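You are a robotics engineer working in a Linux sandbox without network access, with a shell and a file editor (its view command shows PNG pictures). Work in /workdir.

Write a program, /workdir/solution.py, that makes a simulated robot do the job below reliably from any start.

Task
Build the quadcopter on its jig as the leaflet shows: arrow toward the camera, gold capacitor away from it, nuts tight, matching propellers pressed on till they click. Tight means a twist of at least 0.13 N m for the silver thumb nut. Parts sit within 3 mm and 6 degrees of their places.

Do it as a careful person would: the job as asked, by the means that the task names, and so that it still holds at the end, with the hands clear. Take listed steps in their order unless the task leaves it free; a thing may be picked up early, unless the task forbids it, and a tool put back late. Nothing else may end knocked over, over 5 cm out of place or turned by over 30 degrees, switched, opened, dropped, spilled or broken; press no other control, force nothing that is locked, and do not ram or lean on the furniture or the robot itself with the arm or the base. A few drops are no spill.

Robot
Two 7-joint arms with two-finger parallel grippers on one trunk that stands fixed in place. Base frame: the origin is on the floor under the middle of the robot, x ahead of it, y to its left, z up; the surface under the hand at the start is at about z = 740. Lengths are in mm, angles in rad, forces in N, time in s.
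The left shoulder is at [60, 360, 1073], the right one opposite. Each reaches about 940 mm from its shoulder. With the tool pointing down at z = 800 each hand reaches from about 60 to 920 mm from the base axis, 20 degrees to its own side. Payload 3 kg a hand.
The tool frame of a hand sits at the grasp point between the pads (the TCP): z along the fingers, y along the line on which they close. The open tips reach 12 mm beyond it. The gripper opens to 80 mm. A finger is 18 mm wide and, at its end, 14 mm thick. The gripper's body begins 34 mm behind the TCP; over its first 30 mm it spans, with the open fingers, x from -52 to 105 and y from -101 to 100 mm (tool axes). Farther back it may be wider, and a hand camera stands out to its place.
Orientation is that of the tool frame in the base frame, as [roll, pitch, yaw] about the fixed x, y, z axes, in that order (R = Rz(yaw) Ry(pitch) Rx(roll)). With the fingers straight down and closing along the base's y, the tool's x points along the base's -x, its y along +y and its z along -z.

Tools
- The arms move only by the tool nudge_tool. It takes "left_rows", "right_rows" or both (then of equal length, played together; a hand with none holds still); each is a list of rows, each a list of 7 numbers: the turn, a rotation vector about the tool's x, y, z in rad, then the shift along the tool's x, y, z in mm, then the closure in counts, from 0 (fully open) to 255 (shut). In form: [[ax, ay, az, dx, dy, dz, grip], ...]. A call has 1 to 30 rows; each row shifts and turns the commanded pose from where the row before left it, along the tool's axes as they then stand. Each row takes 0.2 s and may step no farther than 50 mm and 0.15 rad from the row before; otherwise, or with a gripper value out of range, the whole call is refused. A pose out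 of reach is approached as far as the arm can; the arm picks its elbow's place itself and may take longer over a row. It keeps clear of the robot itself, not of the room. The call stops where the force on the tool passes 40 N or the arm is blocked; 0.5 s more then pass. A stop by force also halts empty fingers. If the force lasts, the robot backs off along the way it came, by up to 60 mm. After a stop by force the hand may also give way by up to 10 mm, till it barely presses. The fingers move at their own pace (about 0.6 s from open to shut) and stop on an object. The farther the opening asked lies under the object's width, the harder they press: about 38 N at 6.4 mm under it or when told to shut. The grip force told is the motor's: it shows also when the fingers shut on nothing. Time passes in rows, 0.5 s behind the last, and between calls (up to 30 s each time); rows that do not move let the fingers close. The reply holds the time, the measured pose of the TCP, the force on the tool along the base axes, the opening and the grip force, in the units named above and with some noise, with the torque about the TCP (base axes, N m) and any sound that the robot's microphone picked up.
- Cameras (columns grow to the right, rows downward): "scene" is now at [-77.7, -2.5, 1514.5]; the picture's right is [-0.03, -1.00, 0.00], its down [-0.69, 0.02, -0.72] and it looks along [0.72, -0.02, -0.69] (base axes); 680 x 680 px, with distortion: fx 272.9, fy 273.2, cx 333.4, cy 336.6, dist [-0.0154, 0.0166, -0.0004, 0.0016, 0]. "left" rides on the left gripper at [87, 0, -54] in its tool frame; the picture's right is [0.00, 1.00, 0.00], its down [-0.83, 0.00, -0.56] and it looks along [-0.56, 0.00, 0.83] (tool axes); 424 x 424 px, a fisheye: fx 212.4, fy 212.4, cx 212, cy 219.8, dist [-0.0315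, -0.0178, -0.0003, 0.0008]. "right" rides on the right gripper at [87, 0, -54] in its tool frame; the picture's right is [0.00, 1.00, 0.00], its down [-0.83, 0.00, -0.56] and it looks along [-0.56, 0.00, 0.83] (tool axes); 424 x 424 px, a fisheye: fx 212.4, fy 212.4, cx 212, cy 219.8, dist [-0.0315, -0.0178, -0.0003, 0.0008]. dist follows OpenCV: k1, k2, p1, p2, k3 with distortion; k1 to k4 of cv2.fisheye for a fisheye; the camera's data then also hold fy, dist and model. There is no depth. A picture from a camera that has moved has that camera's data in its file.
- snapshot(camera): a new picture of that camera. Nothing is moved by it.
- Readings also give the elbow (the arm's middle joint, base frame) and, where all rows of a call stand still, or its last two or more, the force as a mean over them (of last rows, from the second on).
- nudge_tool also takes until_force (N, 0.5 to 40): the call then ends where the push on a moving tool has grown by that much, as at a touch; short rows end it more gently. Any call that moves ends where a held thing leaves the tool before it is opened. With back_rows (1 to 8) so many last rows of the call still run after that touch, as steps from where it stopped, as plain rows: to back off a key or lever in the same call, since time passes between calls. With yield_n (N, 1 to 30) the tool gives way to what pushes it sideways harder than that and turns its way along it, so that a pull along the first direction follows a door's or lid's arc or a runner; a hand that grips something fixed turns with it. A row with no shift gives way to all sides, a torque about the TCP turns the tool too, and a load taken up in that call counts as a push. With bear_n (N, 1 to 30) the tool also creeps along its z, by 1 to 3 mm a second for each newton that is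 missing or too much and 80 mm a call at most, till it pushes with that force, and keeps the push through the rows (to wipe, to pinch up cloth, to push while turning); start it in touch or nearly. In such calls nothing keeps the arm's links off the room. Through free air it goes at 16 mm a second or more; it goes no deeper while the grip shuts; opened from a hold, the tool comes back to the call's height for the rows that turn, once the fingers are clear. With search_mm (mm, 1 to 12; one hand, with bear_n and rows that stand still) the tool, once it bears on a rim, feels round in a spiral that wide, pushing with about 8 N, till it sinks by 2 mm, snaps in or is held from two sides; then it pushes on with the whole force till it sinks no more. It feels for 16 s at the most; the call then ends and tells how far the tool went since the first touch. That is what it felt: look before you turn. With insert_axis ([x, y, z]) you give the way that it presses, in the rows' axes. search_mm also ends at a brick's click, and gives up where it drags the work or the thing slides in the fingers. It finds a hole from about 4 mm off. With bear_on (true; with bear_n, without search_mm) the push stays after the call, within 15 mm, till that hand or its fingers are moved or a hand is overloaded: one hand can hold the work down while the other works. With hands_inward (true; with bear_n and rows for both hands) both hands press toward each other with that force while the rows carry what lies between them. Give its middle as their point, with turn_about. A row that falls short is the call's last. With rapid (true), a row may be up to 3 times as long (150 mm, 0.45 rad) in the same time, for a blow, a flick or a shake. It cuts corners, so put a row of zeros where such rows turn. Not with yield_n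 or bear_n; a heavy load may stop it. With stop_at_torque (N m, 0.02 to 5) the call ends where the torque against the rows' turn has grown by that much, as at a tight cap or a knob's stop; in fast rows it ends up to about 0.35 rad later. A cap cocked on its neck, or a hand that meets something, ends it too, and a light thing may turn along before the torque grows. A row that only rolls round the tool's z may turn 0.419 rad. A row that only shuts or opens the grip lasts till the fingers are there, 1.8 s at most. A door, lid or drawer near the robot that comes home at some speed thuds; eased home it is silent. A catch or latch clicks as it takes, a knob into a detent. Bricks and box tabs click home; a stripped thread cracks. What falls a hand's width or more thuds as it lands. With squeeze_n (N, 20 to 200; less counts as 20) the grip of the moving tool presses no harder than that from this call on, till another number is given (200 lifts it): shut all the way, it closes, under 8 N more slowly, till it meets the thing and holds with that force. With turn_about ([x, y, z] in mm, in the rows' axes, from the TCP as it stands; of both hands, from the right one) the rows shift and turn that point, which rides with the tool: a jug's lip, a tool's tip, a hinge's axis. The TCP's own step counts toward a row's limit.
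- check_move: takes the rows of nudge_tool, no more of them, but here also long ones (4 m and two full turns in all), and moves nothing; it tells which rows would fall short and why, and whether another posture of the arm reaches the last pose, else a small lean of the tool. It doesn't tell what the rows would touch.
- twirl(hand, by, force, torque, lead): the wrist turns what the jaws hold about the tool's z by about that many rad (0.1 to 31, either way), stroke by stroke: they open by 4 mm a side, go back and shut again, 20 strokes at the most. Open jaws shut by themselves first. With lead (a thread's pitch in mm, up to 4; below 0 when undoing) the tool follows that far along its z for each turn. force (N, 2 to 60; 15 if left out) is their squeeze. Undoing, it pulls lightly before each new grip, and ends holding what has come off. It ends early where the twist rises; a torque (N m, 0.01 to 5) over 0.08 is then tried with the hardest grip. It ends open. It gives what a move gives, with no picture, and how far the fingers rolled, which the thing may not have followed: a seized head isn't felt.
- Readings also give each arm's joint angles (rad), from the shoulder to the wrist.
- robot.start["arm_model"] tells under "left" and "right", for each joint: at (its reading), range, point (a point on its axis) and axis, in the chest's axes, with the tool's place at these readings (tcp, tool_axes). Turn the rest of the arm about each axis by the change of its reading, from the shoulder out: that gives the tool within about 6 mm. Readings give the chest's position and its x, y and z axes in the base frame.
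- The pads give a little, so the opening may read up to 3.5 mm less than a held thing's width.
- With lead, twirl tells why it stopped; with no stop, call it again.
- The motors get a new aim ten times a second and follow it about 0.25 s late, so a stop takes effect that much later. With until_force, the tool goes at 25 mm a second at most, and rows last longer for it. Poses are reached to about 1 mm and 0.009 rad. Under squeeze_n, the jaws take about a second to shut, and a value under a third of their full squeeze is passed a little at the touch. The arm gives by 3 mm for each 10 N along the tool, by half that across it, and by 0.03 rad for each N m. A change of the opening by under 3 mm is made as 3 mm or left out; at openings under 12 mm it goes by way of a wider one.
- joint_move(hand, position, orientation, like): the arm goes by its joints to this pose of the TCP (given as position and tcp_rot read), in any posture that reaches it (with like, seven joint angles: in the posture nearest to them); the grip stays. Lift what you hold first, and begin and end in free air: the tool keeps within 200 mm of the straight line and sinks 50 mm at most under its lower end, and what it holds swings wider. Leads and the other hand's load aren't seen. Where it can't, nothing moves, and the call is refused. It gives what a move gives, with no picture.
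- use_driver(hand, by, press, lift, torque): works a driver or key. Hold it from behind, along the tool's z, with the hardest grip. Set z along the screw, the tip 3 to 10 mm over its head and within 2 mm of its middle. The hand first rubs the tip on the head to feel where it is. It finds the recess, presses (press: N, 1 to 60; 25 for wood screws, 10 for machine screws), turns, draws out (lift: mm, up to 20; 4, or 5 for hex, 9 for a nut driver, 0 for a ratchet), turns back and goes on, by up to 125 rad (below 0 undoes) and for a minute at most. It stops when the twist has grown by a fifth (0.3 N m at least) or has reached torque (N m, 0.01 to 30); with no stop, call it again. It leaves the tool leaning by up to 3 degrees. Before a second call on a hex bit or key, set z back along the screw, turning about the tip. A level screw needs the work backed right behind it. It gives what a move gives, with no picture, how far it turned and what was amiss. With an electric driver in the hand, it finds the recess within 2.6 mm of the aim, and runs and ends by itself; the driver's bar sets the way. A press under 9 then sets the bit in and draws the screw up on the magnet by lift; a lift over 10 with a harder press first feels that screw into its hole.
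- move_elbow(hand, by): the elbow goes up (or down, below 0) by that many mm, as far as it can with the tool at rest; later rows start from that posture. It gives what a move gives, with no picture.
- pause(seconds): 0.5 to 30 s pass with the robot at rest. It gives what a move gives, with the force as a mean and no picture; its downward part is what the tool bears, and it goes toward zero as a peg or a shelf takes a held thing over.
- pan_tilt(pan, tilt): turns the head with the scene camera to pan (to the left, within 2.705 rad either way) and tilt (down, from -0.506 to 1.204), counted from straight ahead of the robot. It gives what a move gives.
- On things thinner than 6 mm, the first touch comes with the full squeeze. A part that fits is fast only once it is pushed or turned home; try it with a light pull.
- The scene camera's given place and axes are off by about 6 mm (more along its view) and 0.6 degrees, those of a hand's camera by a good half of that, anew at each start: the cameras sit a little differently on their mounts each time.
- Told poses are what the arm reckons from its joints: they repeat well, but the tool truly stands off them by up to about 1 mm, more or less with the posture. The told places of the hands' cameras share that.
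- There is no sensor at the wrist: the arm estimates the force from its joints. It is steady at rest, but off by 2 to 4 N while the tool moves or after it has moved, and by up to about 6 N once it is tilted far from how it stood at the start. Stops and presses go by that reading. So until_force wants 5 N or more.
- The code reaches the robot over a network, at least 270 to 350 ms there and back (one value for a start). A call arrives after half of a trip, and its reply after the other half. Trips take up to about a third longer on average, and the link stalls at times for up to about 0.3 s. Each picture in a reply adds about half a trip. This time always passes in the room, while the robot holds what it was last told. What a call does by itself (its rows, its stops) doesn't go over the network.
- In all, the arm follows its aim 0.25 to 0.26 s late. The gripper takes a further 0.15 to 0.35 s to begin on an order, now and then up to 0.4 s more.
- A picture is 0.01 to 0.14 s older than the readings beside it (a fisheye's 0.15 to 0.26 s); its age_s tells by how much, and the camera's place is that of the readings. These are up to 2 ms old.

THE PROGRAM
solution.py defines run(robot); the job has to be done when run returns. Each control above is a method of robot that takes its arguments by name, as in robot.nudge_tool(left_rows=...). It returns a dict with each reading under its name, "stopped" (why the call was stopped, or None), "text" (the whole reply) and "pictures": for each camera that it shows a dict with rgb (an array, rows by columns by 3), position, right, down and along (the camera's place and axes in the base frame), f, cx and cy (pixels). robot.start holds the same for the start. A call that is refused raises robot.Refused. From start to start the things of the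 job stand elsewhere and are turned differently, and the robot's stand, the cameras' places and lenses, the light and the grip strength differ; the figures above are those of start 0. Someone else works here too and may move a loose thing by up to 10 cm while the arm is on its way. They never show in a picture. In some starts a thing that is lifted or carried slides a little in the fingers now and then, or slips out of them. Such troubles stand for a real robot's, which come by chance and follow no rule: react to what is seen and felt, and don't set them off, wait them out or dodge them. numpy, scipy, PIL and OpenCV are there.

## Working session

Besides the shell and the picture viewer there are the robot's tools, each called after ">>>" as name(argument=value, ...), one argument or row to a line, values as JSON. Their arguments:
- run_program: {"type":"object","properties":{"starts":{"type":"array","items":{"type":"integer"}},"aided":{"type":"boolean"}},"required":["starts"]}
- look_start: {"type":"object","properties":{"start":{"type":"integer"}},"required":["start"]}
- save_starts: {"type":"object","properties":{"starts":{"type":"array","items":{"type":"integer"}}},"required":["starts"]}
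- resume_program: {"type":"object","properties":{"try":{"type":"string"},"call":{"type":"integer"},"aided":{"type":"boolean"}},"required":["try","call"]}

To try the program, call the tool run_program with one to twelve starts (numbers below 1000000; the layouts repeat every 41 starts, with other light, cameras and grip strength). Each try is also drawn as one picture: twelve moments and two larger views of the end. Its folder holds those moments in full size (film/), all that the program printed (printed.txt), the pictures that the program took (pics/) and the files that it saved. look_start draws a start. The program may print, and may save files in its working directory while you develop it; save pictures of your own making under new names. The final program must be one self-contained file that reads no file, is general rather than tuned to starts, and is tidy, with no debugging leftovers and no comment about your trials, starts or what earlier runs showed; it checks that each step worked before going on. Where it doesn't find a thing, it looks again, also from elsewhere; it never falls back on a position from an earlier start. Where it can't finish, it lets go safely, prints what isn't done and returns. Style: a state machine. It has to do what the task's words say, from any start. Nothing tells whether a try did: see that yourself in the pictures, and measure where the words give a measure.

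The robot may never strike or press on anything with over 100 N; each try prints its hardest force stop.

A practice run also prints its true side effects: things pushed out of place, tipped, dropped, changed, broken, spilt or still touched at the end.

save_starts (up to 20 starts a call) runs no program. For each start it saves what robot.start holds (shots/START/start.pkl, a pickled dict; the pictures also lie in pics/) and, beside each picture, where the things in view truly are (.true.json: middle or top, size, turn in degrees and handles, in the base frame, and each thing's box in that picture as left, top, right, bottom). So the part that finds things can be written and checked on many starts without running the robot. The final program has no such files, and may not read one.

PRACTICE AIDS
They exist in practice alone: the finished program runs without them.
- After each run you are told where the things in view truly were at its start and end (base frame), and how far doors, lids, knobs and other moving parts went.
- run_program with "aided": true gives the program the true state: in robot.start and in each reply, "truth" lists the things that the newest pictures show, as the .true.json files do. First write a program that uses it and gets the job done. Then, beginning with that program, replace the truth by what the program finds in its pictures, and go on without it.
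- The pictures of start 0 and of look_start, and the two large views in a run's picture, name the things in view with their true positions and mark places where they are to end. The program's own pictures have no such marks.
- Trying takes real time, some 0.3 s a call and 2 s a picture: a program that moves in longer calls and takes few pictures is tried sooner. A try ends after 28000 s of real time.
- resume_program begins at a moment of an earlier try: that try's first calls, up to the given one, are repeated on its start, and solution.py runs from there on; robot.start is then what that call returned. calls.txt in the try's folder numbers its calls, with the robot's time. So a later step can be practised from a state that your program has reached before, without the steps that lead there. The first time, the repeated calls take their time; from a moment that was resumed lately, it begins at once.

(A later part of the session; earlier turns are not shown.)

```bash
cd /workdir && cat src/c_vision.py
```

```text
# ---------------------------------------------------------------- seeing

STUFFS = list(LOOKS)
UNKNOWN = len(STUFFS)
LOOK_TABLE = np.array([*LOOKS.values(), LOOKS["vague"]])
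UPWARD = 0.25       # silver mirrors its surroundings, and shows its own colour only where it faces up this much
AGREED = 0.45       # the share of a shape's edges that have to be found
# The turns that leave a part upright, on its side in eight directions, or upside down.
ATTITUDES = ([(0, 0, 0)] + [np.pi / 2 * np.array([np.cos(way), np.sin(way), 0]) for way in np.arange(8) * np.pi / 4]
             + [(np.pi, 0, 0)])
MOUNT = pose((86.6, 0, -53.4), Rotation.from_matrix([[0, -0.8268, -0.5625], [1, 0, 0], [0, -0.5625, 0.8268]])
             .as_matrix())


def tint(rgb):
    """Brightness and two hues of colours that are scaled to the gripper's white."""
    red, green, blue = np.moveaxis(np.maximum(rgb, 0), -1, 0)
    total = red + green + blue + 0.25
    return np.stack([np.log(total / 3.25), (red - green) / total, ((red + green) / 2 - blue) / total], -1)


def misfit(tints, stuff):
    """How unlike the stuffs (by number) these tints are, in squared spreads."""
    looks = LOOK_TABLE[stuff]
    return (((tints - looks[..., :3]) / looks[..., [3, 4, 4]]) ** 2).sum(-1)


class View:
    """One picture of a hand's fisheye, with where the hand stood and what is accounted for in it."""

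    def __init__(self, picture, gap, mount):
        axes = np.array([picture[name] for name in ("right", "down", "along")], float).T
        self.tool = pose(picture["position"], Rotation.from_matrix(axes).as_matrix()) @ inv(MOUNT)
        self.camera = self.tool @ mount
        self.hand = (self.tool, hand_solids(round(gap, 1)))
        self.focal = np.array([picture["f"], picture["fy"]], float)
        self.centre = np.array([picture["cx"], picture["cy"]], float)
        self.bend = np.append(np.array(picture["dist"], float)[::-1], 1.0)
        rgb = np.asarray(picture["rgb"], np.float32)
        body = self.pixels(apply(self.tool, [(20, y, -46) for y in range(-30, 31, 2)])).round().astype(int)
        self.rgb = rgb / np.median(cv2.blur(rgb, (5, 5))[body[:, 1], body[:, 0]], axis=0)
        self.tints = tint(cv2.GaussianBlur(self.rgb, (0, 0), 0.8))
        self.matches = {}
        self.size = rgb.shape[1::-1]
        grid = np.stack(np.meshgrid(*(np.arange(0.5, size, 2) for size in self.size)), -1)
        self.fan = self.rays(grid) @ self.camera[:3, :3]
        self.depth = self._enlarged(np.where(self.inside(grid, 3), np.inf, 0))
        self.known = np.maximum(self.match("table"), self.match("wood"))
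        self.explain([self.hand])

    def _enlarged(self, image):
        return cv2.resize(image.astype(np.float32), self.size, interpolation=cv2.INTER_NEAREST)

    def explain(self, scene):
        """Note what the scene's things hide (depth) and which colours they account for (known)."""
        rays = self.fan.reshape(-1, 3) @ self.camera[:3, :3].T
        depth, stuff = (self._enlarged(found.reshape(self.fan.shape[:2])) for found in self.cast(rays, scene))
        self.depth = np.minimum(self.depth, depth)
        for number in np.unique(stuff[stuff != UNKNOWN]).astype(int):
            region = cv2.dilate((stuff == number).astype(np.uint8), np.ones((5, 5)))
            self.known = np.maximum(self.known, region * self.match(STUFFS[number]))

    def cells(self, points):
        """The rows and columns of the pixels that show these points."""
        pixels = np.clip(self.pixels(points) + 0.5, 0, np.array(self.size) - 1).astype(int)
        return pixels[..., 1], pixels[..., 0]

    def shows(self, point, within=450):
        return self.depth[self.cells(point)] > 0 and length(point - self.camera[:3, 3]) < within

    def pixels(self, points, camera=None):
        local = apply(inv(self.camera if camera is None else camera), points)
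        off = length(local[..., :2]) + 1e-9
        angle = np.arctan2(off, local[..., 2])
        bent = angle * np.polyval(self.bend, np.minimum(angle, 1.5) ** 2)
        return self.centre + self.focal * local[..., :2] * (bent / off)[..., None]

    def rays(self, pixels):
        plane = (pixels - self.centre) / self.focal
        bent = length(plane) + 1e-9
        angle = bent
        for _ in range(8):
            angle = bent / np.polyval(self.bend, np.minimum(angle, 1.5) ** 2)
        local = np.concatenate([plane * (np.sin(angle) / bent)[..., None], np.cos(angle)[..., None]], -1)
        return local @ self.camera[:3, :3].T

    def point(self, pixels, height):
        """Where the pixels' rays reach that height."""
        eye, rays = self.camera[:3, 3], self.rays(np.asarray(pixels, float))
        return eye + rays * ((height - eye[2]) / np.minimum(rays[..., 2], -0.05))[..., None]

    def inside(self, pixels, margin=0):
        return ((length((pixels - self.centre) / self.focal) < 1 - margin / self.focal[0])
                & (pixels > margin).all(-1) & (pixels < np.array(self.size) - 1 - margin).all(-1))

    def colours(self, pixels):
        grid = np.asarray(pixels, np.float32).reshape(len(pixels), -1, 2)
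        found = cv2.remap(self.rgb, grid[..., 0], grid[..., 1], cv2.INTER_CUBIC)
        return found.reshape(*pixels.shape[:-1], 3)

    def match(self, stuff):
        """How well each pixel fits a stuff, from 0 to 1."""
        if stuff not in self.matches:
            self.matches[stuff] = 1 / (1 + (misfit(self.tints, STUFFS.index(stuff)) / 9) ** 2)
        return self.matches[stuff]

    def cast(self, rays, scene):
        """Depth and stuff of what each ray meets first among the scene's (pose, solids)."""
        depth, stuff = np.full(len(rays), np.inf), np.full(len(rays), UNKNOWN)
        for place, solids in scene:
            eye, local = apply(inv(place), self.camera[:3, 3]), rays @ place[:3, :3]
            for solid in solids:
                far = solid.entry(eye, local)
                nearer = far < depth
                depth[nearer], stuff[nearer] = far[nearer], STUFFS.index(solid.stuff)
                if solid.stuff == "silver":
                    upward = solid.normals_at(eye + local[nearer] * far[nearer, None]) @ place[2, :3]
                    stuff[np.flatnonzero(nearer)[upward < UPWARD]] = STUFFS.index("vague")
        return depth, stuff


class Edges:
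    """The visible edges of a shape in a view, and where the picture really shows them."""

    def __init__(self, view, place, solids, others, reach):
        self.view = view
        self._sample(place, solids)
        self._keep_visible(place, [(place, solids)] + others, reach)
        self.expected = len(self.points)
        self.weights = np.zeros(0)
        if self.expected:
            self._measure(reach)

    def _sample(self, place, solids):
        eye = apply(inv(place), self.view.camera[:3, 3])
        corners = np.vstack([solid.corners for solid in solids])
        pixels = self.view.pixels(apply(place, corners))
        first, starts, ends, shares = 0, [], [], []
        for solid in solids:
            for chain in solid.outlines(eye):
                chain = chain + first
                run = np.append(0, np.cumsum(length(np.diff(pixels[chain], axis=0)) + 1e-6))
                marks = np.arange(1.0, run[-1], 2.0)
                link = np.searchsorted(run, marks) - 1
                share = (marks - run[link]) / (run[link + 1] - run[link])
                clear = solid.smooth | (np.minimum(marks - run[link], run[link + 1] - marks) > 1.5)
                starts.append(chain[link][clear])
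                ends.append(chain[link + 1][clear])
                shares.append(share[clear])
            first += len(solid.corners)
        self.starts, self.ends, self.shares = (np.concatenate(part) for part in (starts, ends, shares))
        along = corners[self.ends] - corners[self.starts]
        self.points = corners[self.starts] + self.shares[:, None] * along
        self.pixels = self.view.pixels(apply(place, self.points))
        way = self.view.pixels(apply(place, self.points + 0.01 * along)) - self.pixels
        self.normals = way[:, ::-1] * (1, -1) / (length(way)[:, None] + 1e-12)
        self.sides = np.zeros((len(way), 2), int)

    def _keep(self, mask):
        for name in ("starts", "ends", "shares", "points", "pixels", "normals", "sides"):
            setattr(self, name, getattr(self, name)[mask])

    def _keep_visible(self, place, scene, reach):
        self._keep(self.view.inside(self.pixels, reach + 4))
        beside = np.array([-2.2, -0.4, 0, 0.4, 2.2])[:, None, None]
        rays = self.view.rays(self.pixels + beside * self.normals).reshape(-1, 3)
        depth, stuff = (found.reshape(5, -1) for found in self.view.cast(rays, scene))
        in_front = depth[2] > length(apply(place, self.points) - self.view.camera[:3, 3]) - 0.4
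        self.sides = stuff[[1, 3]].T
        self._keep(in_front & (stuff[0] == stuff[1]) & (stuff[3] == stuff[4]) & (stuff[1] != stuff[3])
                   & (stuff != STUFFS.index("vague")).all(0))

    def _measure(self, reach):
        across = np.arange(-reach - 3, reach + 3.1, 0.5)
        line = self.pixels[:, None] + across[:, None] * self.normals[:, None]
        way = self.normals[:, None, ::-1] * (1, -1)
        profile = sum(self.view.colours(line + shift * way) for shift in (-1, 0, 1)) / 3
        before, after = profile[:, :-8], profile[:, 8:]
        change = after - before
        slope = ((profile[:, 5:-3] - profile[:, 3:-5] + 0.5 * (profile[:, 6:-2] - profile[:, 2:-6]))
                 * change).sum(-1) / (length(change) + 1e-6)
        tints = tint(before), tint(after)
        cost, swapped = (sum(np.minimum(misfit(tints[i], self.sides[:, [order[i]]]), 30) for i in (0, 1))
                         for order in ((0, 1), (1, 0)))
        peak = (slope >= np.roll(slope, 1, 1)) & (slope > np.roll(slope, -1, 1)) & (slope > 0.04)
        peak[:, [0, 1, -2, -1]] = False
        score = ((peak & (cost < 16) & (cost < swapped - 1)) * np.sqrt(np.abs(slope))
                 * np.exp(-cost / 16 - (across[4:-4] / reach) ** 2 / 2))
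        rows, best = np.arange(len(score)), np.clip(score.argmax(1), 2, score.shape[1] - 3)
        low, top, high = (slope[rows, best + shift] for shift in (-1, 0, 1))
        offset = across[4:-4][best] + 0.25 * (low - high) / np.minimum(low - 2 * top + high, -1e-6)
        found = score[rows, best] > 0
        self.pixels = self.pixels + offset[:, None] * self.normals
        self.weights = np.minimum(top / 0.25, 1.0)[found]
        self._keep(found)

    def errors(self, place, camera=None):
        """How far, in pixels, the shape's edges lie from the measured ones."""
        return ((self.view.pixels(apply(place, self.points), camera) - self.pixels) * self.normals).sum(1)


def solve(errors, edges, values, spreads, reach):
    """Robust least squares of the edges' errors; the values are drawn toward zero within their spreads."""
    weights = np.concatenate([edge.weights for edge in edges])
    tolerance = max(reach / 2.5, 0.8)
    now = errors(values)
    slopes = np.column_stack([(errors(values + delta) - now) / 1e-3 for delta in np.diag(spreads * 1e-3)])
    change = np.zeros(len(values))
    for _ in range(8):
        trust = weights / (1 + ((now + slopes @ change) / tolerance) ** 2) ** 2
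        normal = slopes.T @ (trust[:, None] * slopes) + np.eye(len(values))
        change = -np.linalg.solve(normal, slopes.T @ (trust * now) + values / spreads)
    agreed = (np.abs(now + slopes @ change) < 1).sum() / max(sum(edge.expected for edge in edges), 20)
    return values + spreads * change, agreed


def refine(views, place, solids, others, spreads, axes=None, reaches=(6, 4, 2.5, 2)):
    """The pose near place at which the shape's edges fit the views, and the share of them that do.
    The spreads tell how far it may shift along the axes (or else its own) and turn about them."""
    axes = place if axes is None else axes

    def moved(change):
        return axes @ step(change) @ inv(axes) @ place

    values, spreads = np.zeros(6), np.array(spreads, float)
    for reach in reaches:
        edges = [Edges(view, moved(values), solids, [view.hand] + others, reach) for view in views]
        values, agreed = solve(lambda now: np.concatenate([edge.errors(moved(now)) for edge in edges]),
                               edges, values, spreads, reach)
    return moved(values), agreed


def evidence(views, kind, places):
    """For each pose: by how much a part there would account better for the views, over how much of them,
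    and over how much if nothing hid it."""
    points, normals, stuffs = kind.skin
    turns = places[:, :3, :3].transpose(0, 2, 1)
    points, normals = points @ turns + places[:, None, :3, 3], normals @ turns
    names, layers = np.unique(stuffs, return_inverse=True)
    plain = (stuffs != "silver") | (normals[..., 2] > UPWARD)
    sums = np.zeros((3, len(places)))
    for view in views:
        sight = points - view.camera[:3, 3]
        far = np.sqrt(np.einsum("...i,...i", sight, sight))
        facing = np.maximum(-np.einsum("...i,...i", normals, sight) / far, 0)
        area = plain * facing / np.maximum(far.mean(1, keepdims=True), 80) ** 2
        rows, columns = view.cells(points)
        seen = area * (view.depth[rows, columns] > far - 3)
        gain = np.array([view.match(name) for name in names])[layers, rows, columns] - view.known[rows, columns]
        sums += [(seen * gain).sum(1), seen.sum(1), area.sum(1)]
    return sums


def likeness(views, kind, place):
    """How well the views show the part at this place, from -1 to 1 (None: it is mostly out of sight)."""
    sums = np.array([evidence([view], kind, place[None])[:, 0] for view in views]).reshape(-1, 3)
    gain, seen, _ = sums[sums[:, 1] > 0.5 * sums[:, 2]].sum(0)
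    return gain / seen if seen else None


def climb(views, kind, places, floor, sway=0.0):
    """The best pose that is bred from these, in finer and finer steps; its tilt may change if there is a sway."""
    rng, places = np.random.default_rng(0), np.array(places)
    freedom = np.array([sway > 0, sway > 0, 1]) * min(2.5 / kind.size, 0.03)
    for spread in np.geomspace(8, 0.6, 9):
        heights = places[:, 2, :3] @ kind.skin[0].T
        places[:, 2, 3] = np.maximum(np.minimum(places[:, 2, 3], floor + 105 - heights.max(1)), floor - heights.min(1))
        best = places[np.argsort(-evidence(views, kind, places)[0])[:12]]
        places = np.repeat(best, 160 // len(best), 0)
        steps = rng.normal(size=(len(places), 6)) * spread * rng.uniform(0.2, 1.2, (len(places), 1))
        middles = places[:, :3, :3] @ kind.middle + places[:, :3, 3] + steps[:, :3]
        places[:, :3, :3] = Rotation.from_rotvec(steps[:, 3:] * freedom).as_matrix() @ places[:, :3, :3]
        places[:, :3, 3] = middles - places[:, :3, :3] @ kind.middle
        places = np.concatenate([best, places])
    return best[0]


def stands_alone(views, kind, place):
    """Whether what lies round the part is accounted for, so that it isn't just a piece of something larger."""
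    angles = np.linspace(0, 2 * np.pi, 40)
    ring = apply(place, kind.middle) + (kind.size + 6) * np.column_stack([np.cos(angles), np.sin(angles), 0 * angles])
    known = np.concatenate([view.known[view.cells(ring)][view.depth[view.cells(ring)] > 100] for view in views])
    return known.sum() > 0.5 * len(known)


def pinpoint(views, kind, places, others, table, sway=0.0):
    """The pose near these that fits the views best, and the share of its edges that agree (0: it isn't there)."""
    place = climb(views, kind, places, table - 1, sway)
    if (likeness(views, kind, place) or 0) < 0.15 or not stands_alone(views, kind, place):
        return place, 0
    spreads = [3, 3, 3, sway / 3 + 1e-5, sway / 3 + 1e-5, 0.1]
    fits = [refine(views, place, kind.solids, others, spreads, pose(apply(place, kind.middle)))]
    if kind.period > np.pi:
        # Its front and its back may look much alike.
        place = fits[0][0] @ flat(0, 0, 0, np.pi)
        fits.append(refine(views, place, kind.solids, others, spreads, pose(apply(place, kind.middle))))
    return max(fits, key=lambda fit: fit[1] + (likeness(views, kind, fit[0]) or 0))


def patches(view, kind, table):
    """Roughly where the patches of a kind's colour lie that nothing accounts for."""
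    mask = (view.match(kind.mark) - view.known > 0.4) & (view.depth > 0)
    _, _, stats, middles = cv2.connectedComponentsWithStats(mask.astype(np.uint8))
    for middle, area in zip(middles[1:], stats[1:, cv2.CC_STAT_AREA]):
        point = view.point(middle, table + 20)
        scale = view.focal[0] / length(point - view.camera[:3, 3])
        around = tuple(slice(max(int(at - 70 * scale), 0), int(at + 70 * scale) + 1) for at in middle[::-1])
        if view.shows(point) and 0.15 < area / scale ** 2 / kind.mark_area < 4 and view.known[around].mean() > 0.4:
            yield point


def guesses(kind, eye, point, table, attitude, sway):
    """Poses of a part that has a patch of its colour on the ray through this point, within sway of the attitude."""
    rng, count = np.random.default_rng(0), 700
    turns = (Rotation.from_rotvec(rng.normal(size=(count, 3)) * sway) * Rotation.from_rotvec(attitude)
             * Rotation.from_rotvec(rng.uniform(0, 2 * np.pi, (count, 1)) * (0, 0, 1)))
    anchors = turns.apply(rng.choice([solid.middle for solid in kind.solids if solid.stuff == kind.mark], count))
    places = np.tile(np.eye(4), (count, 1, 1))
    places[:, :3, :3] = turns.as_matrix()
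    lowest = (places[:, 2, :3] @ kind.skin[0].T).min(1)
    levels = table + BOLT_TOP * rng.uniform(size=count) ** 2 + anchors[:, 2] - lowest
    places[:, :3, 3] = eye + (point - eye) * ((levels - eye[2]) / (point[2] - eye[2]))[:, None] - anchors
    return places


def discover(views, kind, others, table, tumbled=False):
    """The parts of a kind that the views show beside the others: upright ones, or in any attitude."""
    attitudes = [((0, 0, 0), 0.0)] + [(attitude, kind.sway) for attitude in ATTITUDES if tumbled]
    found, tried = [], []
    for view in views:
        for point in list(patches(view, kind, table)):
            if view.known[view.cells(point)] > 0.5 or any(length(point - other) < 8 for other in tried):
                continue
            tried.append(point)
            showing, best = [one for one in views if one.shows(point)], (None, AGREED)
            for attitude, sway in attitudes:
                fit = pinpoint(showing, kind, guesses(kind, view.camera[:3, 3], point, table, attitude, sway),
                               others, table, sway)
                if fit[1] > best[1]:
                    best = fit[0], fit[1] + 0.04
            if best[0] is not None:
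                found.append(Thing(kind, kind.way_up(best[0])))
                others = others + [found[-1].shape]
                for one in views:
                    one.explain(others[-1:])
    return found


def calibrate(views, jig):
    """How the camera sits on the hand, and where the jig stands, from views of the jig and the fingers."""
    seen = []
    for view in views:
        rough = climb([view], JIG, [jig], jig[2, 3] - 8)
        place, agreed = refine([view], rough, JIG.solids, [], [6, 6, 6, 0.03, 0.03, 0.05], reaches=(9, 6, 4, 2.5))
        if agreed > AGREED:
            seen.append(Edges(view, place, JIG.solids, [view.hand], 2))
    if len(seen) < 4:
        return None
    values = np.zeros(10 + 3 * len(seen))
    spreads = np.array([4] * 3 + [0.01] * 3 + [10, 10, 1, 0.1] + [0.3] * 3 * len(seen))
    fingers = []

    def errors(now):
        mount, place = MOUNT @ step(now[:6]), jig @ flat(*now[6:10])
        return np.concatenate(
            [edge.errors(place, pose(shift) @ edge.view.tool @ mount)
             for edge, shift in zip(seen, now[10:].reshape(-1, 3))]
            + [edge.errors(np.eye(4), mount) for edge in fingers])

    for reach in (40, 15, 5, 5, 3, 2):
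        values, agreed = solve(errors, seen + fingers, values, spreads, reach)
        for view in views:
            view.camera = view.tool @ MOUNT @ step(values[:6])
        if reach <= 5:
            fingers = [Edges(edge.view, *edge.view.hand, [], reach) for edge in seen[:3]]
    return (MOUNT @ step(values[:6]), jig @ flat(*values[6:10])) if agreed > AGREED else None


class Ground:
    """A map of the table's plane: where it is bare, where wood lies and where the leaflet stands."""

    CELL = 5.0

    def __init__(self, height):
        cells = np.meshgrid(np.arange(450, 1200, self.CELL), np.arange(-700, 700, self.CELL), [height], indexing="ij")
        self.points = np.stack(cells, -1)[:, :, 0]
        self.shares = {stuff: np.zeros(self.points.shape[:2]) for stuff in ("table", "wood", "paper")}
        self.range = np.full(self.points.shape[:2], 520.0)

    def add(self, view):
        """Take over the cells that this view shows about as closely as any before."""
        cells, far = view.cells(self.points), length(self.points - view.camera[:3, 3])
        clear = cv2.erode(np.isinf(view.depth).astype(np.uint8), np.ones((5, 5))) > 0
        better = clear[cells] & (far < self.range + 30)
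        self.range[better] = far[better]
        for stuff, share in self.shares.items():
            share[better] = view.match(stuff)[cells][better]

    def _areas(self, stuff, gaps, least):
        mask = cv2.morphologyEx((self.shares[stuff] > 0.5).astype(np.uint8), cv2.MORPH_CLOSE, np.ones((gaps, gaps)))
        return cv2.morphologyEx(mask, cv2.MORPH_OPEN, np.ones((least, least))) > 0

    def cells(self, points):
        cells = np.round((points - self.points[0, 0])[:, :2] / self.CELL).astype(int)
        return tuple(np.clip(cells, 0, np.array(self.range.shape) - 1).T)

    def bare(self, points):
        """How far the table is bare round each cell, and free of these points."""
        mask = self._areas("table", 3, 3).astype(np.uint8)
        mask[self.cells(points)] = 0
        return cv2.distanceTransform(mask, cv2.DIST_L2, 5) * self.CELL

    def wood(self):
        """Points just under the top of the tray and of the rack's board."""
        return self.points[self._areas("wood", 3, 3)] + (0, 0, TRAY_TOP - 2.5)

    def leaflet(self, behind):
        """Points on the face of the leaflet, which leans back."""
        paper = self._areas("paper", 5, 9) & (self.points[..., 0] > behind)
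        foot = self.points[paper & (paper.cumsum(0) == 1)]
        return (foot[:, None] + np.arange(0, 300, 8)[:, None] * (0.25, 0, 1)).reshape(-1, 3)
```

```bash
cd /workdir && cat src/e_plan.py; cat dev/hooks.py; cat dev/lg.sh; cat dev/fits.py; cat dev/ed.py; cat dev/st.py; cat dev/cam.py
```

```text
# ---------------------------------------------------------------- choosing a grip

FINGER_ROOMS = {13.0: 0, 6.0: 2.5}      # how much wider than a part the fingers open, and at what cost
LEANS = (0, 4, -4, 8, -8, 12, -12, 16, -16, 21, -21, 26, -26, 31, -31, 36, -36, 40, -40, -45, -50, -55)


@dataclass(eq=False)
class Grip:
    """A way to hold a kind of part."""
    tool: np.ndarray            # the tool's pose in the part's frame
    width: float
    opening: float
    cost: float


@dataclass(eq=False)
class Move:
    """A hand takes a part at one pose of its tool and lets go of it at another."""
    hand: Hand
    grip: Grip
    pick: np.ndarray
    put: np.ndarray
    cost: float
    aside: bool = False         # the part goes to a rest on the table, to be taken anew


@lru_cache(maxsize=None)
def grips(kind):
    found = []
    for hold in kind.holds:
        for heading, lean, room in itertools.product(hold.headings, LEANS, FINGER_ROOMS):
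            angle = np.radians(lean)
            tips = (hold.along, 0, hold.depth + 9 * abs(np.sin(angle)) + 4 * np.cos(angle))
            cost = (hold.cost + FINGER_ROOMS[room] + abs(lean) / 6 + (lean / 20) ** 2
                    + abs(wrap(heading - hold.headings[0], 180)) / 15)
            tool = tool_pose(tips, np.radians(heading), angle) @ pose((0, 0, -8))
            found.append(Grip(tool, hold.width, hold.width + room, cost))
    return sorted(found, key=lambda grip: grip.cost)


@dataclass(eq=False)
class Surroundings:
    """What a hand has to keep clear of."""
    points: np.ndarray
    table: float
    mishaps: list               # poses of the tool that didn't work out

    def near(self, point, lowest):
        close = (length(self.points[:, :2] - point[:2]) < 270) & (self.points[:, 2] > lowest - 12)
        return Surroundings(self.points[close], self.table, self.mishaps)

    def clearance(self, tool, narrow, wide):
        """How much room the hand has at this pose. All but the finger tips needs a margin on top."""
        local, least = apply(inv(tool), self.points), 30.0
        for solid in hand_hull(narrow, wide):
            near = local[((local - solid.middle) ** 2).sum(1) < (solid.radius + least) ** 2]
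            room = solid.gap(near).min(initial=99)
            if solid.stuff != "pad":
                room = min(room, apply(tool, solid.corners)[:, 2].min() - self.table) - 2
            least = min(least, room)
        return least

    def misgiving(self, tool):
        return sum(10 * np.exp(-length(step_of(inv(tool) @ other) / ([8] * 3 + [0.4] * 3)) ** 2)
                   for other in self.mishaps)


class Station:
    """A place of a part, and how the hands can hold it there."""

    def __init__(self, kind, place, surroundings, cost=0.0):
        self.cost, self.stances = cost, {}
        self.surroundings = surroundings.near(place[:3, 3], apply(place, kind.frame)[:, 2].min())
        tilt, options = tilt_of(place), [(0, place)]
        if tilt > 0.02:
            # The fingers need not match a fallen part exactly: they right it as they close, or the table does.
            if not kind.period:
                place = kind.like(place, flat(0, 0, 0, np.arctan2(place[1, 2], place[0, 2])) @ spin((0, tilt, 0)))
            options = [(20 * angle + lift, raised(righted(place, kind.middle, min(angle / tilt, 1)), lift))
                       for angle in (0, 0.2, 0.4) for lift in (0, 2.5, 5)]
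        self.costs, self.places = map(np.array, zip(*[(extra, one @ turn) for extra, one in options
                                                      for turn in kind.turns()]))

    def stance(self, hand, grip):
        """The cost and the tool's pose of the best way for this hand to have this grip here (None: there is none)."""
        if (hand, grip) not in self.stances:
            self.stances[hand, grip] = self._best_stance(hand, grip)
        return self.stances[hand, grip]

    def cheapest(self, choices):
        """The least that any of these hands and grips costs here."""
        least = np.inf
        for hand, grip in choices:
            stance = grip.cost < least and self.stance(hand, grip)
            least = min(least, grip.cost + stance[0]) if stance else least
        return least

    def _best_stance(self, hand, grip):
        tools = self.places @ grip.tool
        spare, twist = hand.spare_reach(tools), hand.twist(tools)
        lean, roll, down, height = tools[:, 2].T
        tips = height + 12 * down - 9 * np.abs(lean) - (grip.opening / 2 + 15.5) * np.abs(roll)
        cramped = np.maximum(np.maximum(twist - TWIST_RANGE[1] + 0.4, TWIST_RANGE[0] + 0.3 - twist), 0)
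        costs = self.costs + 30 / np.maximum(spare, 1) + 0.35 * np.abs(twist) + 3 * cramped + 8 * np.abs(roll)
        possible = (spare > 2.5) & (down < -0.5) & (np.abs(roll) < 0.6) & (tips > self.surroundings.table + 0.3)
        best = None
        for number in sorted(np.flatnonzero(possible), key=costs.__getitem__):
            if best and costs[number] >= best[0]:
                break
            room = self.surroundings.clearance(tools[number], grip.width, grip.opening)
            if room > 0.8:
                cost = costs[number] + max(0, 4 / room - 0.5) + self.surroundings.misgiving(tools[number])
                best = (cost, tools[number]) if not best or cost < best[0] else best
        return best


def link(start, end, choices, limit):
    """The cheapest move from one station to another that costs less than the limit."""
    best = None
    for hand, grip in choices:
        if grip.cost >= limit:
            break
        pick = start.stance(hand, grip)
        put = pick and grip.cost + pick[0] < limit and end.stance(hand, grip)
        if put and grip.cost + pick[0] + put[0] < limit:
            best = Move(hand, grip, pick[1], put[1], grip.cost + pick[0] + put[0])
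            limit = best.cost
    return best


def plan(choices, source, seat, rests, straight):
    """The next move of a part: to its seat if it may go straight there, or to one of the rests (cheapest first)."""
    best = link(source, seat, choices, 60) if straight else None
    taking, fitting = source.cheapest(choices), seat.cheapest(choices)
    for rest in rests:
        limit = (best.cost if best else 90) - rest.cost
        if limit < taking + fitting + 3:
            break
        first = link(source, rest, choices, limit - fitting)
        second = first and link(seat, rest, choices, limit - first.cost)
        if second:
            best = Move(first.hand, first.grip, first.pick, first.put, first.cost + second.cost + rest.cost, True)
    return best




# ======== development hooks
import pickle, time, os, sys, builtins
np.set_printoptions(precision=2, suppress=True, linewidth=200)
CFG = dict(stop=None, resume=None, skip=[], only=None)
#CFG#
_LOG = open('log.txt', 'w')
def dbg(*a):
    builtins.print(*a, file=_LOG, flush=True)
def print(*a):
    dbg('   PRINT', *a); builtins.print(*a)
def fmt(m):
    v = step_of(m); return np.r_[v[:3], np.degrees(v[3:])]
class Spy:
    def __init__(s, robot):
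        s.r = robot; s.start = robot.start; s.n = CFG.get('call0', 0); s.truth = robot.start.get('truth'); s.pics = []
    def __getattr__(s, name):
        f = getattr(s.r, name)
        if not callable(f) or isinstance(f, type): return f
        def call(**k):
            r = f(**k); s.n += 1
            if 'truth' in r: s.truth = r['truth']
            if name == 'snapshot':
                s.last = (s.n, r['pictures'][k['camera']])
                return r
            side = k.get('hand') or ('left' if 'left_rows' in k else 'right')
            extra = {a: b for a, b in r.items() if a not in ('text', 'pictures', 'truth', 'clock', 'chest position', 'chest axes', 'head pan, tilt', 'arm_model') and not a.startswith(('left_', 'right_')) and 'joints allow' not in a and b is not None}
            opts = {a: b for a, b in k.items() if not a.endswith('_rows')}
            if opts or extra or CFG.get('verbose') or _NOW[0] == 'press_home':
                dbg(f'   #{s.n} t{r.get("clock")} {name} {opts} -> p{r.get(side+"_position")} F{r.get(side+"_force")} M{r.get(side+"_moment")} g{r.get(side+"_finger_gap")}/{r.get(side+"_gripper_force")}', {a: str(b)[:(60 if 'as much as was asked' in str(b) else 400)] for a, b in extra.items()})
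            return r
        return call
_refine = refine
def refine(views, place, solids, others, spreads, axes=None, reaches=(6, 4, 2.5, 2)):
    out, agreed = _refine(views, place, solids, others, spreads, axes, reaches)
    name = [k.name for k in KINDS + [JIG] if k.solids is solids]
    dbg('   refine', name, [getattr(v, 'n', 0) for v in views], 'd', fmt(inv(place) @ out), 'at', fmt(out)[[0, 1, 2, 5]], f'tilt {np.degrees(tilt_of(out)):.0f} agreed {agreed:.2f}')
    _FITS.append(dict(views=[(getattr(v, 'n', 0), v.camera, v.tool, getattr(v, 'gap', 80)) for v in views], place=place, out=out, kind=name, spreads=spreads, agreed=agreed, axes=axes,
                      others=[(p, [k.name for k in KINDS + [JIG] if k.solids is s]) for p, s in others]))
    return out, agreed
_FITS = []; _NOW = ['']
_look = Hand.look
def look(self):
    v = _look(self); v.n = self.robot.last[0]; v.gap = self.gap
    _VIEWS.append((v.n, self.side, self.gap, self.mount, self.robot.truth))
    return v
_VIEWS = []
Hand.look = look
_RNG = np.random.default_rng(CFG.get('seed', int(time.time() * 1e3) % 100000 + os.getpid()))
_DROP = dict(arm=False, done=set())
_play = Hand._play
def play(self, poses, **options):
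    if _DROP['arm'] and len(poses) > 4:
        _DROP['arm'] = False
        k = int(_RNG.integers(2, min(len(poses), 25)))
        chain = [self.aim] + poses[:k + 3]
        rows = [[*map(float, np.roll(step_of(inv(a) @ b), 3)), 255 if i < k else 60] for i, (a, b) in enumerate(zip(chain, chain[1:]))]
        rows += [[0] * 6 + [60]] * 2
        self.aim = chain[-1]
        self._read(self.robot.nudge_tool(**{f'{self.side}_rows': rows}))
        self.opening = self.gap
        dbg(f'   INDUCED DROP at row {k} of {len(poses)}', poses[min(k + 1, len(poses) - 1)][:3, 3])
        raise Dropped
    return _play(self, poses, **options)
Hand._play = play
_twirl = Hand.twirl
def twirl(self, **options):
    if CFG.get('notwirl'):
        self.set_fingers(30); return 0.1, True
    def nuts():
        self.look(); return [(t['centre'][2], t['yaw']) for t in self.robot.truth or [] if 'nut' in t['name'] and length(np.subtract(t['centre'], self.tool[:3, 3])) < 25]
    before = nuts() if self.load and self.robot.truth else ''
    out = _twirl(self, **options)
    if self.robot.truth: dbg('   NUT', before, out, nuts())
    return out
Hand.twirl = twirl
class Pk(pickle.Pickler):
    def persistent_id(s, o):
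        if isinstance(o, Kind): return ('kind', o.name)
        if isinstance(o, Spy): return ('robot',)
        if isinstance(o, type) and o.__name__ in ('Job', 'Hand', 'Thing', 'Step', 'Ground', 'Move', 'Grip', 'View', 'Solid', 'Hold'): return ('class', o.__name__)
class Up(pickle.Unpickler):
    def persistent_load(s, i):
        if i[0] == 'kind': return [k for k in KINDS + [JIG] if k.name == i[1]][0]
        if i[0] == 'robot': return s.robot
        return globals()[i[1]]
def save(job, state, path):
    with open(path, 'wb') as f: Pk(f).dump((job, state))
def run(robot):
    spy = Spy(robot); t0 = time.time()
    if CFG['resume']:
        u = Up(open(CFG['resume'], 'rb')); u.robot = spy; job, name = u.load(); state = getattr(job, name)
        exec(CFG.get('patch', ''))
    else:
        job = Job(spy); state = job.find_jig
    os.makedirs('states', exist_ok=True)
    try:
        while state:
            name = _NOW[0] = state.__name__
            dbg(f'[{spy.n}] {name} {job.step.name if job.step else ""} ({time.time()-t0:.0f}s cpu {time.process_time():.0f})')
            if name in ('align', 'insert', 'tighten', 'press_home', 'choose_part', 'search', 'recover', 'inspect', 'survey', 'measure_part') or not job.step: save(job, name, f'states/{spy.n}_{name}.pkl')
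            if CFG['stop'] and eval(CFG['stop']): return
            if name == 'carry' and CFG.get('drop') and job.step.name not in _DROP['done']:
                _DROP['done'].add(job.step.name); _DROP['arm'] = bool(eval(CFG['drop']))
            try:
                state = state()
            except Dropped:
                dbg('   DROPPED', job.step.name, name, job.hand.tool[:3, 3]); state = job.recover
            except robot.Refused as e:
                print('REFUSED', e); state = None
            if CFG.get('second') and state and state.__name__ == 'next_step' and all(s.part for s in job.steps if s.kind is NUT):
                CFG['second'] = False
                for s in job.steps:
                    if s.kind is NUT: job.loose.append(s.part); s.part, s.fast = None, False
            if name == 'calibrate':
                for h in job.hands: dbg('   mount', fmt(inv(MOUNT) @ h.mount))
                dbg('   jig', fmt(job.jig.place))
            if name in ('survey', 'search'):
                for t in job.loose:
                    if name == 'survey' or t.kind is job.step.kind: dbg('   ', t.kind.name, fmt(t.place)[[0, 1, 2, 5]], f'tilt {np.degrees(tilt_of(t.place)):.0f}')
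                if CFG['only'] and name == 'survey': job.steps = [s for s in job.steps if any(o in s.name for o in CFG['only'])]
            if name == 'choose_part' and state and state.__name__ == 'measure_part':
                m = job.move; dbg('   plan', m.hand.side, 'grip', fmt(inv(tool_pose((0,0,0),0)) @ m.grip.tool), f'open {m.grip.opening - m.grip.width:.0f} cost {m.cost:.1f}', f'ASIDE {m.put[:3,3]}' if m.aside else '', f'twist {np.degrees(m.hand.twist(m.pick)):.0f} spare {m.hand.spare_reach(m.pick):.0f}')
            if name == 'grasp' and job.hand.load: dbg('   held', fmt(job.held @ job.move.grip.tool), 'gap', job.hand.gap)
            if name in ('align', 'insert', 'press_home') and job.hand.load and job.held is not None and job.seat is not None: dbg('   part vs seat', fmt(inv(job.thing.kind.like(job.seat, job.hand.tool @ job.held)) @ job.hand.tool @ job.held), 'held', fmt(job.held @ job.move.grip.tool))
        dbg(f'[{spy.n}] finish')
        job.finish()
    finally:
        pickle.dump((_FITS, _VIEWS), open('fits.pkl', 'wb'))
#!/bin/bash
# usage: lg.sh run from to [maxlines]
awk -v a=$2 -v b=$3 'match($0,/^\[[0-9]+\]/){n=substr($0,2,RLENGTH-2)+0} n>=a&&n<=b' /workdir/runs/$1/log.txt | grep -vE "^\[[0-9]+\] (take_stock|next_step)" | sed -E -e "s/'hand': //; s/ M\[[^]]*\]//; s/nudge_tool //; s/'until_force'/uf/; s/ \([0-9]+s cpu [0-9]+\)//; s/, 'stopped in row.*//; s/stopped in row ([0-9]+) \((left|right) hand\): the force on the tool/r\1/; s/ t[0-9.]+ / /; s/ +/ /g; s/, 'insert_axis[^}]*//" | cut -c1-${W:-170} | head -${4:-60}
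from lib import *
import os
def kind_of(n): return [k for k in KINDS+[JIG] if k.name==n][0]
def fmt(m):
    v = step_of(m); return np.r_[v[:3], np.degrees(v[3:])]
class Run:
    def __init__(s,d):
        s.d=d if os.path.isdir(d) else glob.glob(f'/workdir/runs/{d}*')[0]
        s.fits,s.views=pickle.load(open(s.d+'/fits.pkl','rb'))
        s.pics=sorted(p for p in glob.glob(s.d+'/pics/*.png') if not os.path.basename(p).startswith('000'))
        s.pics.sort(key=lambda p:int(os.path.basename(p).split('_')[0]))
    def view(s,n):
        i=[v[0] for v in s.views].index(n); _,side,gap,mount=s.views[i][:4]
        v=View(load(s.pics[i]),gap,mount); v.gap=gap; v.side=side; return v
    def fit(s,n,name=None):
        return [f for f in s.fits if n in [v[0] for v in f['views']] and (name is None or name in f['kind'][0])]
def over(v,place,kind,k=4,others=[],pad=14):
    w=wire(v,place,kind.solids,[v.hand]+others)
    P=v.pixels(apply(place,kind.frame)); lo=np.maximum(P.min(0)-pad,0).astype(int); hi=np.minimum(P.max(0)+pad,423).astype(int)
    return show(v,[],crop=(lo[0],lo[1],hi[0],hi[1]),k=k,wire=w)
def sub(p,a,b):
    p='/workdir/src/'+{'a':'a_geom','b':'b_models','c':'c_vision','d':'d_hand','e':'e_plan','f':'f_job'}[p]+'.py' if len(p)==1 else p
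    s=open(p).read(); assert s.count(a)==1,(s.count(a),a); open(p,'w').write(s.replace(a,b))
def between(p,a,b,new):
    q='/workdir/src/'+{'a':'a_geom','b':'b_models','c':'c_vision','d':'d_hand','e':'e_plan','f':'f_job'}[p]+'.py'
    s=open(q).read(); i=s.index(a); j=s.index(b,i+1); open(q,'w').write(s[:i]+new+s[j:])
from fits import *
src=open('/workdir/dev/hooks.py').read()
exec(src[src.index('class Up('):src.index('def save(')])
def state(path):
    u=Up(open(path,'rb')); u.robot=None; return u.load()[0]
def states(d,name='choose_part'):
    return sorted(glob.glob(glob.glob(f'/workdir/runs/{d}*')[0]+f'/states/*_{name}.pkl'),key=lambda p:int(os.path.basename(p).split('_')[0]))
def gmap(job,extra=()):
    g=job.ground; im=np.dstack([g.shares['wood'],g.shares['paper'],g.shares['table']]); im=cv2.resize((im*200).astype(np.uint8),None,fx=2,fy=2,interpolation=0)
    for pts,col in [(job.obstacles()[::3],(255,255,255))]+list(extra):
        c=((pts[:,:2]-g.points[0,0,:2])/2.5+1).astype(int); ok=(c>=0).all(1)&(c<im.shape[:2]).all(1); c=c[ok&(pts[:,2]>752)] if col==(255,255,255) else c[ok]; im[c[:,0],c[:,1]]=col
    return im[::-1,::-1]
import numpy as np, cv2, json, pickle
from PIL import Image
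def load(path):
    d=json.load(open(path.replace('.png','.json'))); d['rgb']=np.array(Image.open(path).convert('RGB'))
    for k in ['position','right','down','along','dist']: d[k]=np.array(d[k],float)
    return d
def axes(c):
    M=np.array([c['right'],c['down'],c['along']]).T
    u,_,vt=np.linalg.svd(M); return u@vt
def proj(c,P):
    P=np.asarray(P,float); q=(P-c['position'])@axes(c); x,y,z=q[...,0],q[...,1],q[...,2]; k=c['dist']
    if c['model']=='fisheye':
        r=np.hypot(x,y)+1e-9; t=np.arctan2(r,z); t2=t*t; s=t*(1+t2*(k[0]+t2*(k[1]+t2*(k[2]+t2*k[3]))))/r
        return np.stack([c['f']*x*s+c['cx'],c['fy']*y*s+c['cy']],-1)
    x=x/z;y=y/z;r2=x*x+y*y;s=1+k[0]*r2+k[1]*r2*r2+k[4]*r2**3
    return np.stack([c['f']*(x*s+2*k[2]*x*y+k[3]*(r2+2*x*x))+c['cx'],c['fy']*(y*s+k[2]*(r2+2*y*y)+2*k[3]*x*y)+c['cy']],-1)
def ray(c,uv):
    uv=np.asarray(uv,float); k=c['dist']
    if c['model']=='fisheye':
        x=(uv[...,0]-c['cx'])/c['f']; y=(uv[...,1]-c['cy'])/c['fy']; td=np.hypot(x,y)+1e-9; t=td.copy()
        for _ in range(15):
            t2=t*t; t=td/(1+t2*(k[0]+t2*(k[1]+t2*(k[2]+t2*k[3]))))
        d=np.stack([x/td*np.sin(t),y/td*np.sin(t),np.cos(t)],-1)
    else:
        K=np.array([[c['f'],0,c['cx']],[0,c['fy'],c['cy']],[0,0,1]])
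        n=cv2.undistortPoints(uv.reshape(-1,1,2),K,np.array(k)).reshape(uv.shape)
        d=np.concatenate([n,np.ones(n.shape[:-1]+(1,))],-1); d/=np.linalg.norm(d,axis=-1,keepdims=True)
    return d@axes(c).T
def hit(c,uv,z):
    d=ray(c,uv); return c['position']+d*((z-c['position'][2])/d[...,2])[...,None]
def tri(obs):
    A=np.zeros((3,3));b=np.zeros(3)
    for c,uv in obs:
        d=ray(c,uv);M=np.eye(3)-np.outer(d,d);A+=M;b+=M@c['position']
    return np.linalg.solve(A,b)
def plane(c,o,ex,ey,nx,ny,res,interp=cv2.INTER_CUBIC):
    i,j=np.meshgrid(np.arange(nx)-nx/2,np.arange(ny)-ny/2)
    P=np.asarray(o,float)+res*(i[...,None]*np.asarray(ex,float)+j[...,None]*np.asarray(ey,float))
    uv=proj(c,P).astype(np.float32)
    return cv2.remap(c['rgb'],uv[...,0],uv[...,1],interp)
def persp(c,target,half_mm,n=800):
    t=np.asarray(target,float); d=t-c['position']; d/=np.linalg.norm(d)
    ex=np.cross(d,[0,0,1.]); 
    if np.linalg.norm(ex)<0.05: ex=np.array([0,-1.,0])
    ex/=np.linalg.norm(ex); ey=np.cross(d,ex)
    return plane(c,t,ex,ey,n,n,2*half_mm/n)
def sheet(ims,cols,path='/tmp/m.png'):
    h=max(i.shape[0] for i in ims); w=max(i.shape[1] for i in ims); rows=(len(ims)+cols-1)//cols
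    W=np.zeros((rows*h,cols*w,3),np.uint8)
    for n,i in enumerate(ims):
        if i.ndim==2: i=np.dstack([i]*3)
        W[n//cols*h:n//cols*h+i.shape[0],n%cols*w:n%cols*w+i.shape[1]]=i
    Image.fromarray(W).save(path)
def grid(im,x0,y0,scale,step=10):
    im=np.ascontiguousarray(im).copy()
    h,w=im.shape[:2]
    for u in range(int(np.ceil(x0/step))*step,int(x0+w/scale),step):
        X=int((u-x0+0.5)*scale); cv2.line(im,(X,0),(X,8),(255,255,0),1)
        if u%(2*step)==0: cv2.putText(im,str(u),(X-12,22),0,0.4,(255,255,0),1)
        for v in range(int(np.ceil(y0/step))*step,int(y0+h/scale),step):
            Y=int((v-y0+0.5)*scale); im[max(Y-1,0):Y+1,max(X-1,0):X+1]=(255,0,255)
    for v in range(int(np.ceil(y0/step))*step,int(y0+h/scale),step):
        Y=int((v-y0+0.5)*scale); cv2.line(im,(0,Y),(8,Y),(255,255,0),1)
        if v%(2*step)==0: cv2.putText(im,str(v),(10,Y+4),0,0.4,(255,255,0),1)
    return im
def gam(im,g=0.65): return (255*(im/255.)**g).astype(np.uint8)
```

```bash
cd /workdir && ls runs | tail -12; for s in 53 54 73; do echo == $s; grep -E "NUT|tighten" runs/020_start$s/log.txt | cut -c1-200 | sed -E 's/ \([0-9]+s cpu [0-9]+\)//' | head -44; done
```

```text
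017_start76
017_start78
018_start61
019_start61
020_start53
020_start54
020_start57
020_start62
020_start65
020_start72
020_start73
020_start75
== 53
[343] tighten far left nut
   NUT [(814.0, -146.0)] (19.722, False) [(812.0, 166.0)]
   NUT  (15.533, False) [(810.0, 3.0)]
   NUT  (2.356, True) [(809.0, -176.0)]
   NUT  (0.035, True) [(809.0, 179.0)]
   NUT  (1.204, False) [(809.0, 171.0)]
[395] tighten far right nut
   NUT [] (17.104, False) []
   NUT  (15.708, False) []
   NUT  (5.009, True) []
   NUT  (0.035, True) []
   NUT  (1.204, False) []
[442] tighten near right nut
   NUT [] (17.802, False) []
   NUT  (15.708, False) []
   NUT  (4.363, True) []
   NUT  (0.035, True) []
   NUT  (1.204, False) []
[491] tighten near left nut
   NUT [] (19.373, False) []
   NUT  (15.708, False) []
   NUT  (3.211, True) []
   NUT  (0.873, True) []
   NUT  (1.204, False) []
[517] tighten far left nut
   NUT [(809.0, 171.0)] (0.035, True) [(809.0, 171.0)]
   NUT  (0.559, True) [(809.0, 170.0)]
   NUT  (1.204, False) [(809.0, 169.0)]
[541] tighten far right nut
   NUT [] (0.384, True) []
   NUT  (0.035, True) []
   NUT  (1.204, False) []
[563] tighten near right nut
   NUT [] (0.035, True) []
   NUT  (0.035, True) []
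   NUT  (1.204, False) []
[587] tighten near left nut
   NUT [] (0.279, True) []
   NUT  (0.017, True) []
   NUT  (1.204, False) []
== 54
[309] tighten far left nut
   NUT [(814.0, -162.0)] (19.722, False) [(812.0, 147.0)]
   NUT  (15.533, False) [(810.0, -24.0)]
   NUT  (2.374, True) [(809.0, 166.0)]
   NUT  (0.035, True) [(809.0, 164.0)]
   NUT  (0.035, True) [(809.0, 148.0)]
[356] tighten far right nut
   NUT [] (17.104, False) []
   NUT  (15.708, False) []
   NUT  (5.009, True) []
   NUT  (0.524, True) []
   NUT  (1.204, False) []
[399] tighten near right nut
   NUT [] (17.802, False) []
   NUT  (15.708, False) []
   NUT  (4.538, True) []
   NUT  (2.531, True) []
   NUT  (3.526, True) []
   NUT  (2.356, True) []
   NUT  (2.88, True) []
   NUT  (3.107, True) []
   NUT  (0.017, True) []
   NUT  (1.204, False) []
[464] tighten near left nut
   NUT [] (19.373, False) []
   NUT  (15.708, False) []
   NUT  (3.211, True) []
   NUT  (0.541, True) []
   NUT  (1.204, False) []
[486] tighten far left nut
   NUT [(809.0, 148.0)] (6.877, True) [(809.0, 147.0)]
   NUT  (3.037, True) [(809.0, 146.0)]
   NUT  (4.067, True) [(809.0, 144.0)]
   NUT  (0.559, True) [(809.0, 144.0)]
   NUT  (1.204, False) [(809.0, 142.0)]
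[514] tighten far right nut
   NUT [] (1.902, True) []
   NUT  (1.065, True) []
   NUT  (2.094, True) []
   NUT  (0.401, True) []
   NUT  (1.204, False) []
[538] tighten near right nut
   NUT [] (8.447, True) []
   NUT  (4.992, False) []
== 73
[354] tighten far left nut
   NUT [(814.0, -145.0)] (19.548, False) [(812.0, 179.0)]
   NUT  (15.708, False) [(810.0, 4.0)]
   NUT  (2.356, True) [(809.0, -174.0)]
   NUT  (0.035, True) [(809.0, -178.0)]
   NUT  (1.204, False) [(809.0, 172.0)]
[398] tighten far right nut
   NUT [(814.0, -171.0)] (17.104, False) [(812.0, -68.0)]
   NUT  (15.708, False) [(810.0, 113.0)]
   NUT  (4.992, True) [(809.0, 159.0)]
   NUT  (0.017, True) [(809.0, 155.0)]
   NUT  (1.204, False) [(809.0, 146.0)]
[444] tighten near right nut
   NUT [] (17.802, False) [(812.0, -75.0)]
   NUT  (15.708, False) [(810.0, 104.0)]
   NUT  (4.084, True) [(809.0, -163.0)]
   NUT  (0.017, True) [(809.0, -166.0)]
   NUT  (1.204, False) []
[493] tighten near left nut
   NUT [] (19.373, False) []
   NUT  (15.708, False) []
   NUT  (2.356, True) []
   NUT  (0.035, True) []
   NUT  (1.204, False) []
[516] tighten far left nut
   NUT [(809.0, 173.0)] (0.035, True) [(809.0, 172.0)]
   NUT  (0.017, True) [(809.0, 172.0)]
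   NUT  (1.204, False) [(809.0, 170.0)]
[541] tighten far right nut
   NUT [(809.0, 146.0)] (0.384, True) [(809.0, 146.0)]
   NUT  (0.017, True) [(809.0, 145.0)]
   NUT  (1.204, False) [(809.0, 144.0)]
[559] tighten near right nut
   NUT [] (0.035, True) []
   NUT  (0.559, True) []
   NUT  (1.204, False) []
[581] tighten near left nut
   NUT [] (0.017, True) []
   NUT  (0.506, True) []
   NUT  (1.204, False) []
```

```bash
cd /workdir && grep -n PRINT runs/020_start57/log.txt | head -5; grep -n PRINT runs/020_start75/log.txt | head; grep -n PRINT runs/020_start62/log.txt | head
```

```text
470:   PRINT near left sleeve: the part doesn't seem to sit on its seat
570:   PRINT near left sleeve: the part isn't to be seen
663:   PRINT near left sleeve: the part isn't to be seen
777:   PRINT near left sleeve: the part isn't to be seen
879:   PRINT Not done: near left sleeve, top plate, far left nut, far right nut, near right nut, near left nut, far right propeller, near right propeller, near left propeller, far left propeller
319:   PRINT near right sleeve: the part doesn't seem to sit on its seat
342:   PRINT near right sleeve: the part doesn't go down on its posts
354:   PRINT near right sleeve: the part doesn't go down on its posts
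383:   PRINT near right sleeve: the part doesn't go down on its posts
395:   PRINT near right sleeve: the part doesn't go down on its posts
402:   PRINT near right sleeve: there is no way to take the part where it lies
419:   PRINT Not done: near right sleeve, near left sleeve, top plate, far left nut, far right nut, near right nut, near left nut, far right propeller, near right propeller, near left propeller, far left propeller
691:   PRINT near right propeller: the fingers didn't get round the part as they should
703:   PRINT REFUSED row 1 steps farther than a row can; nothing moved
706:   PRINT Not done: near right propeller, near left propeller, far left propeller
```

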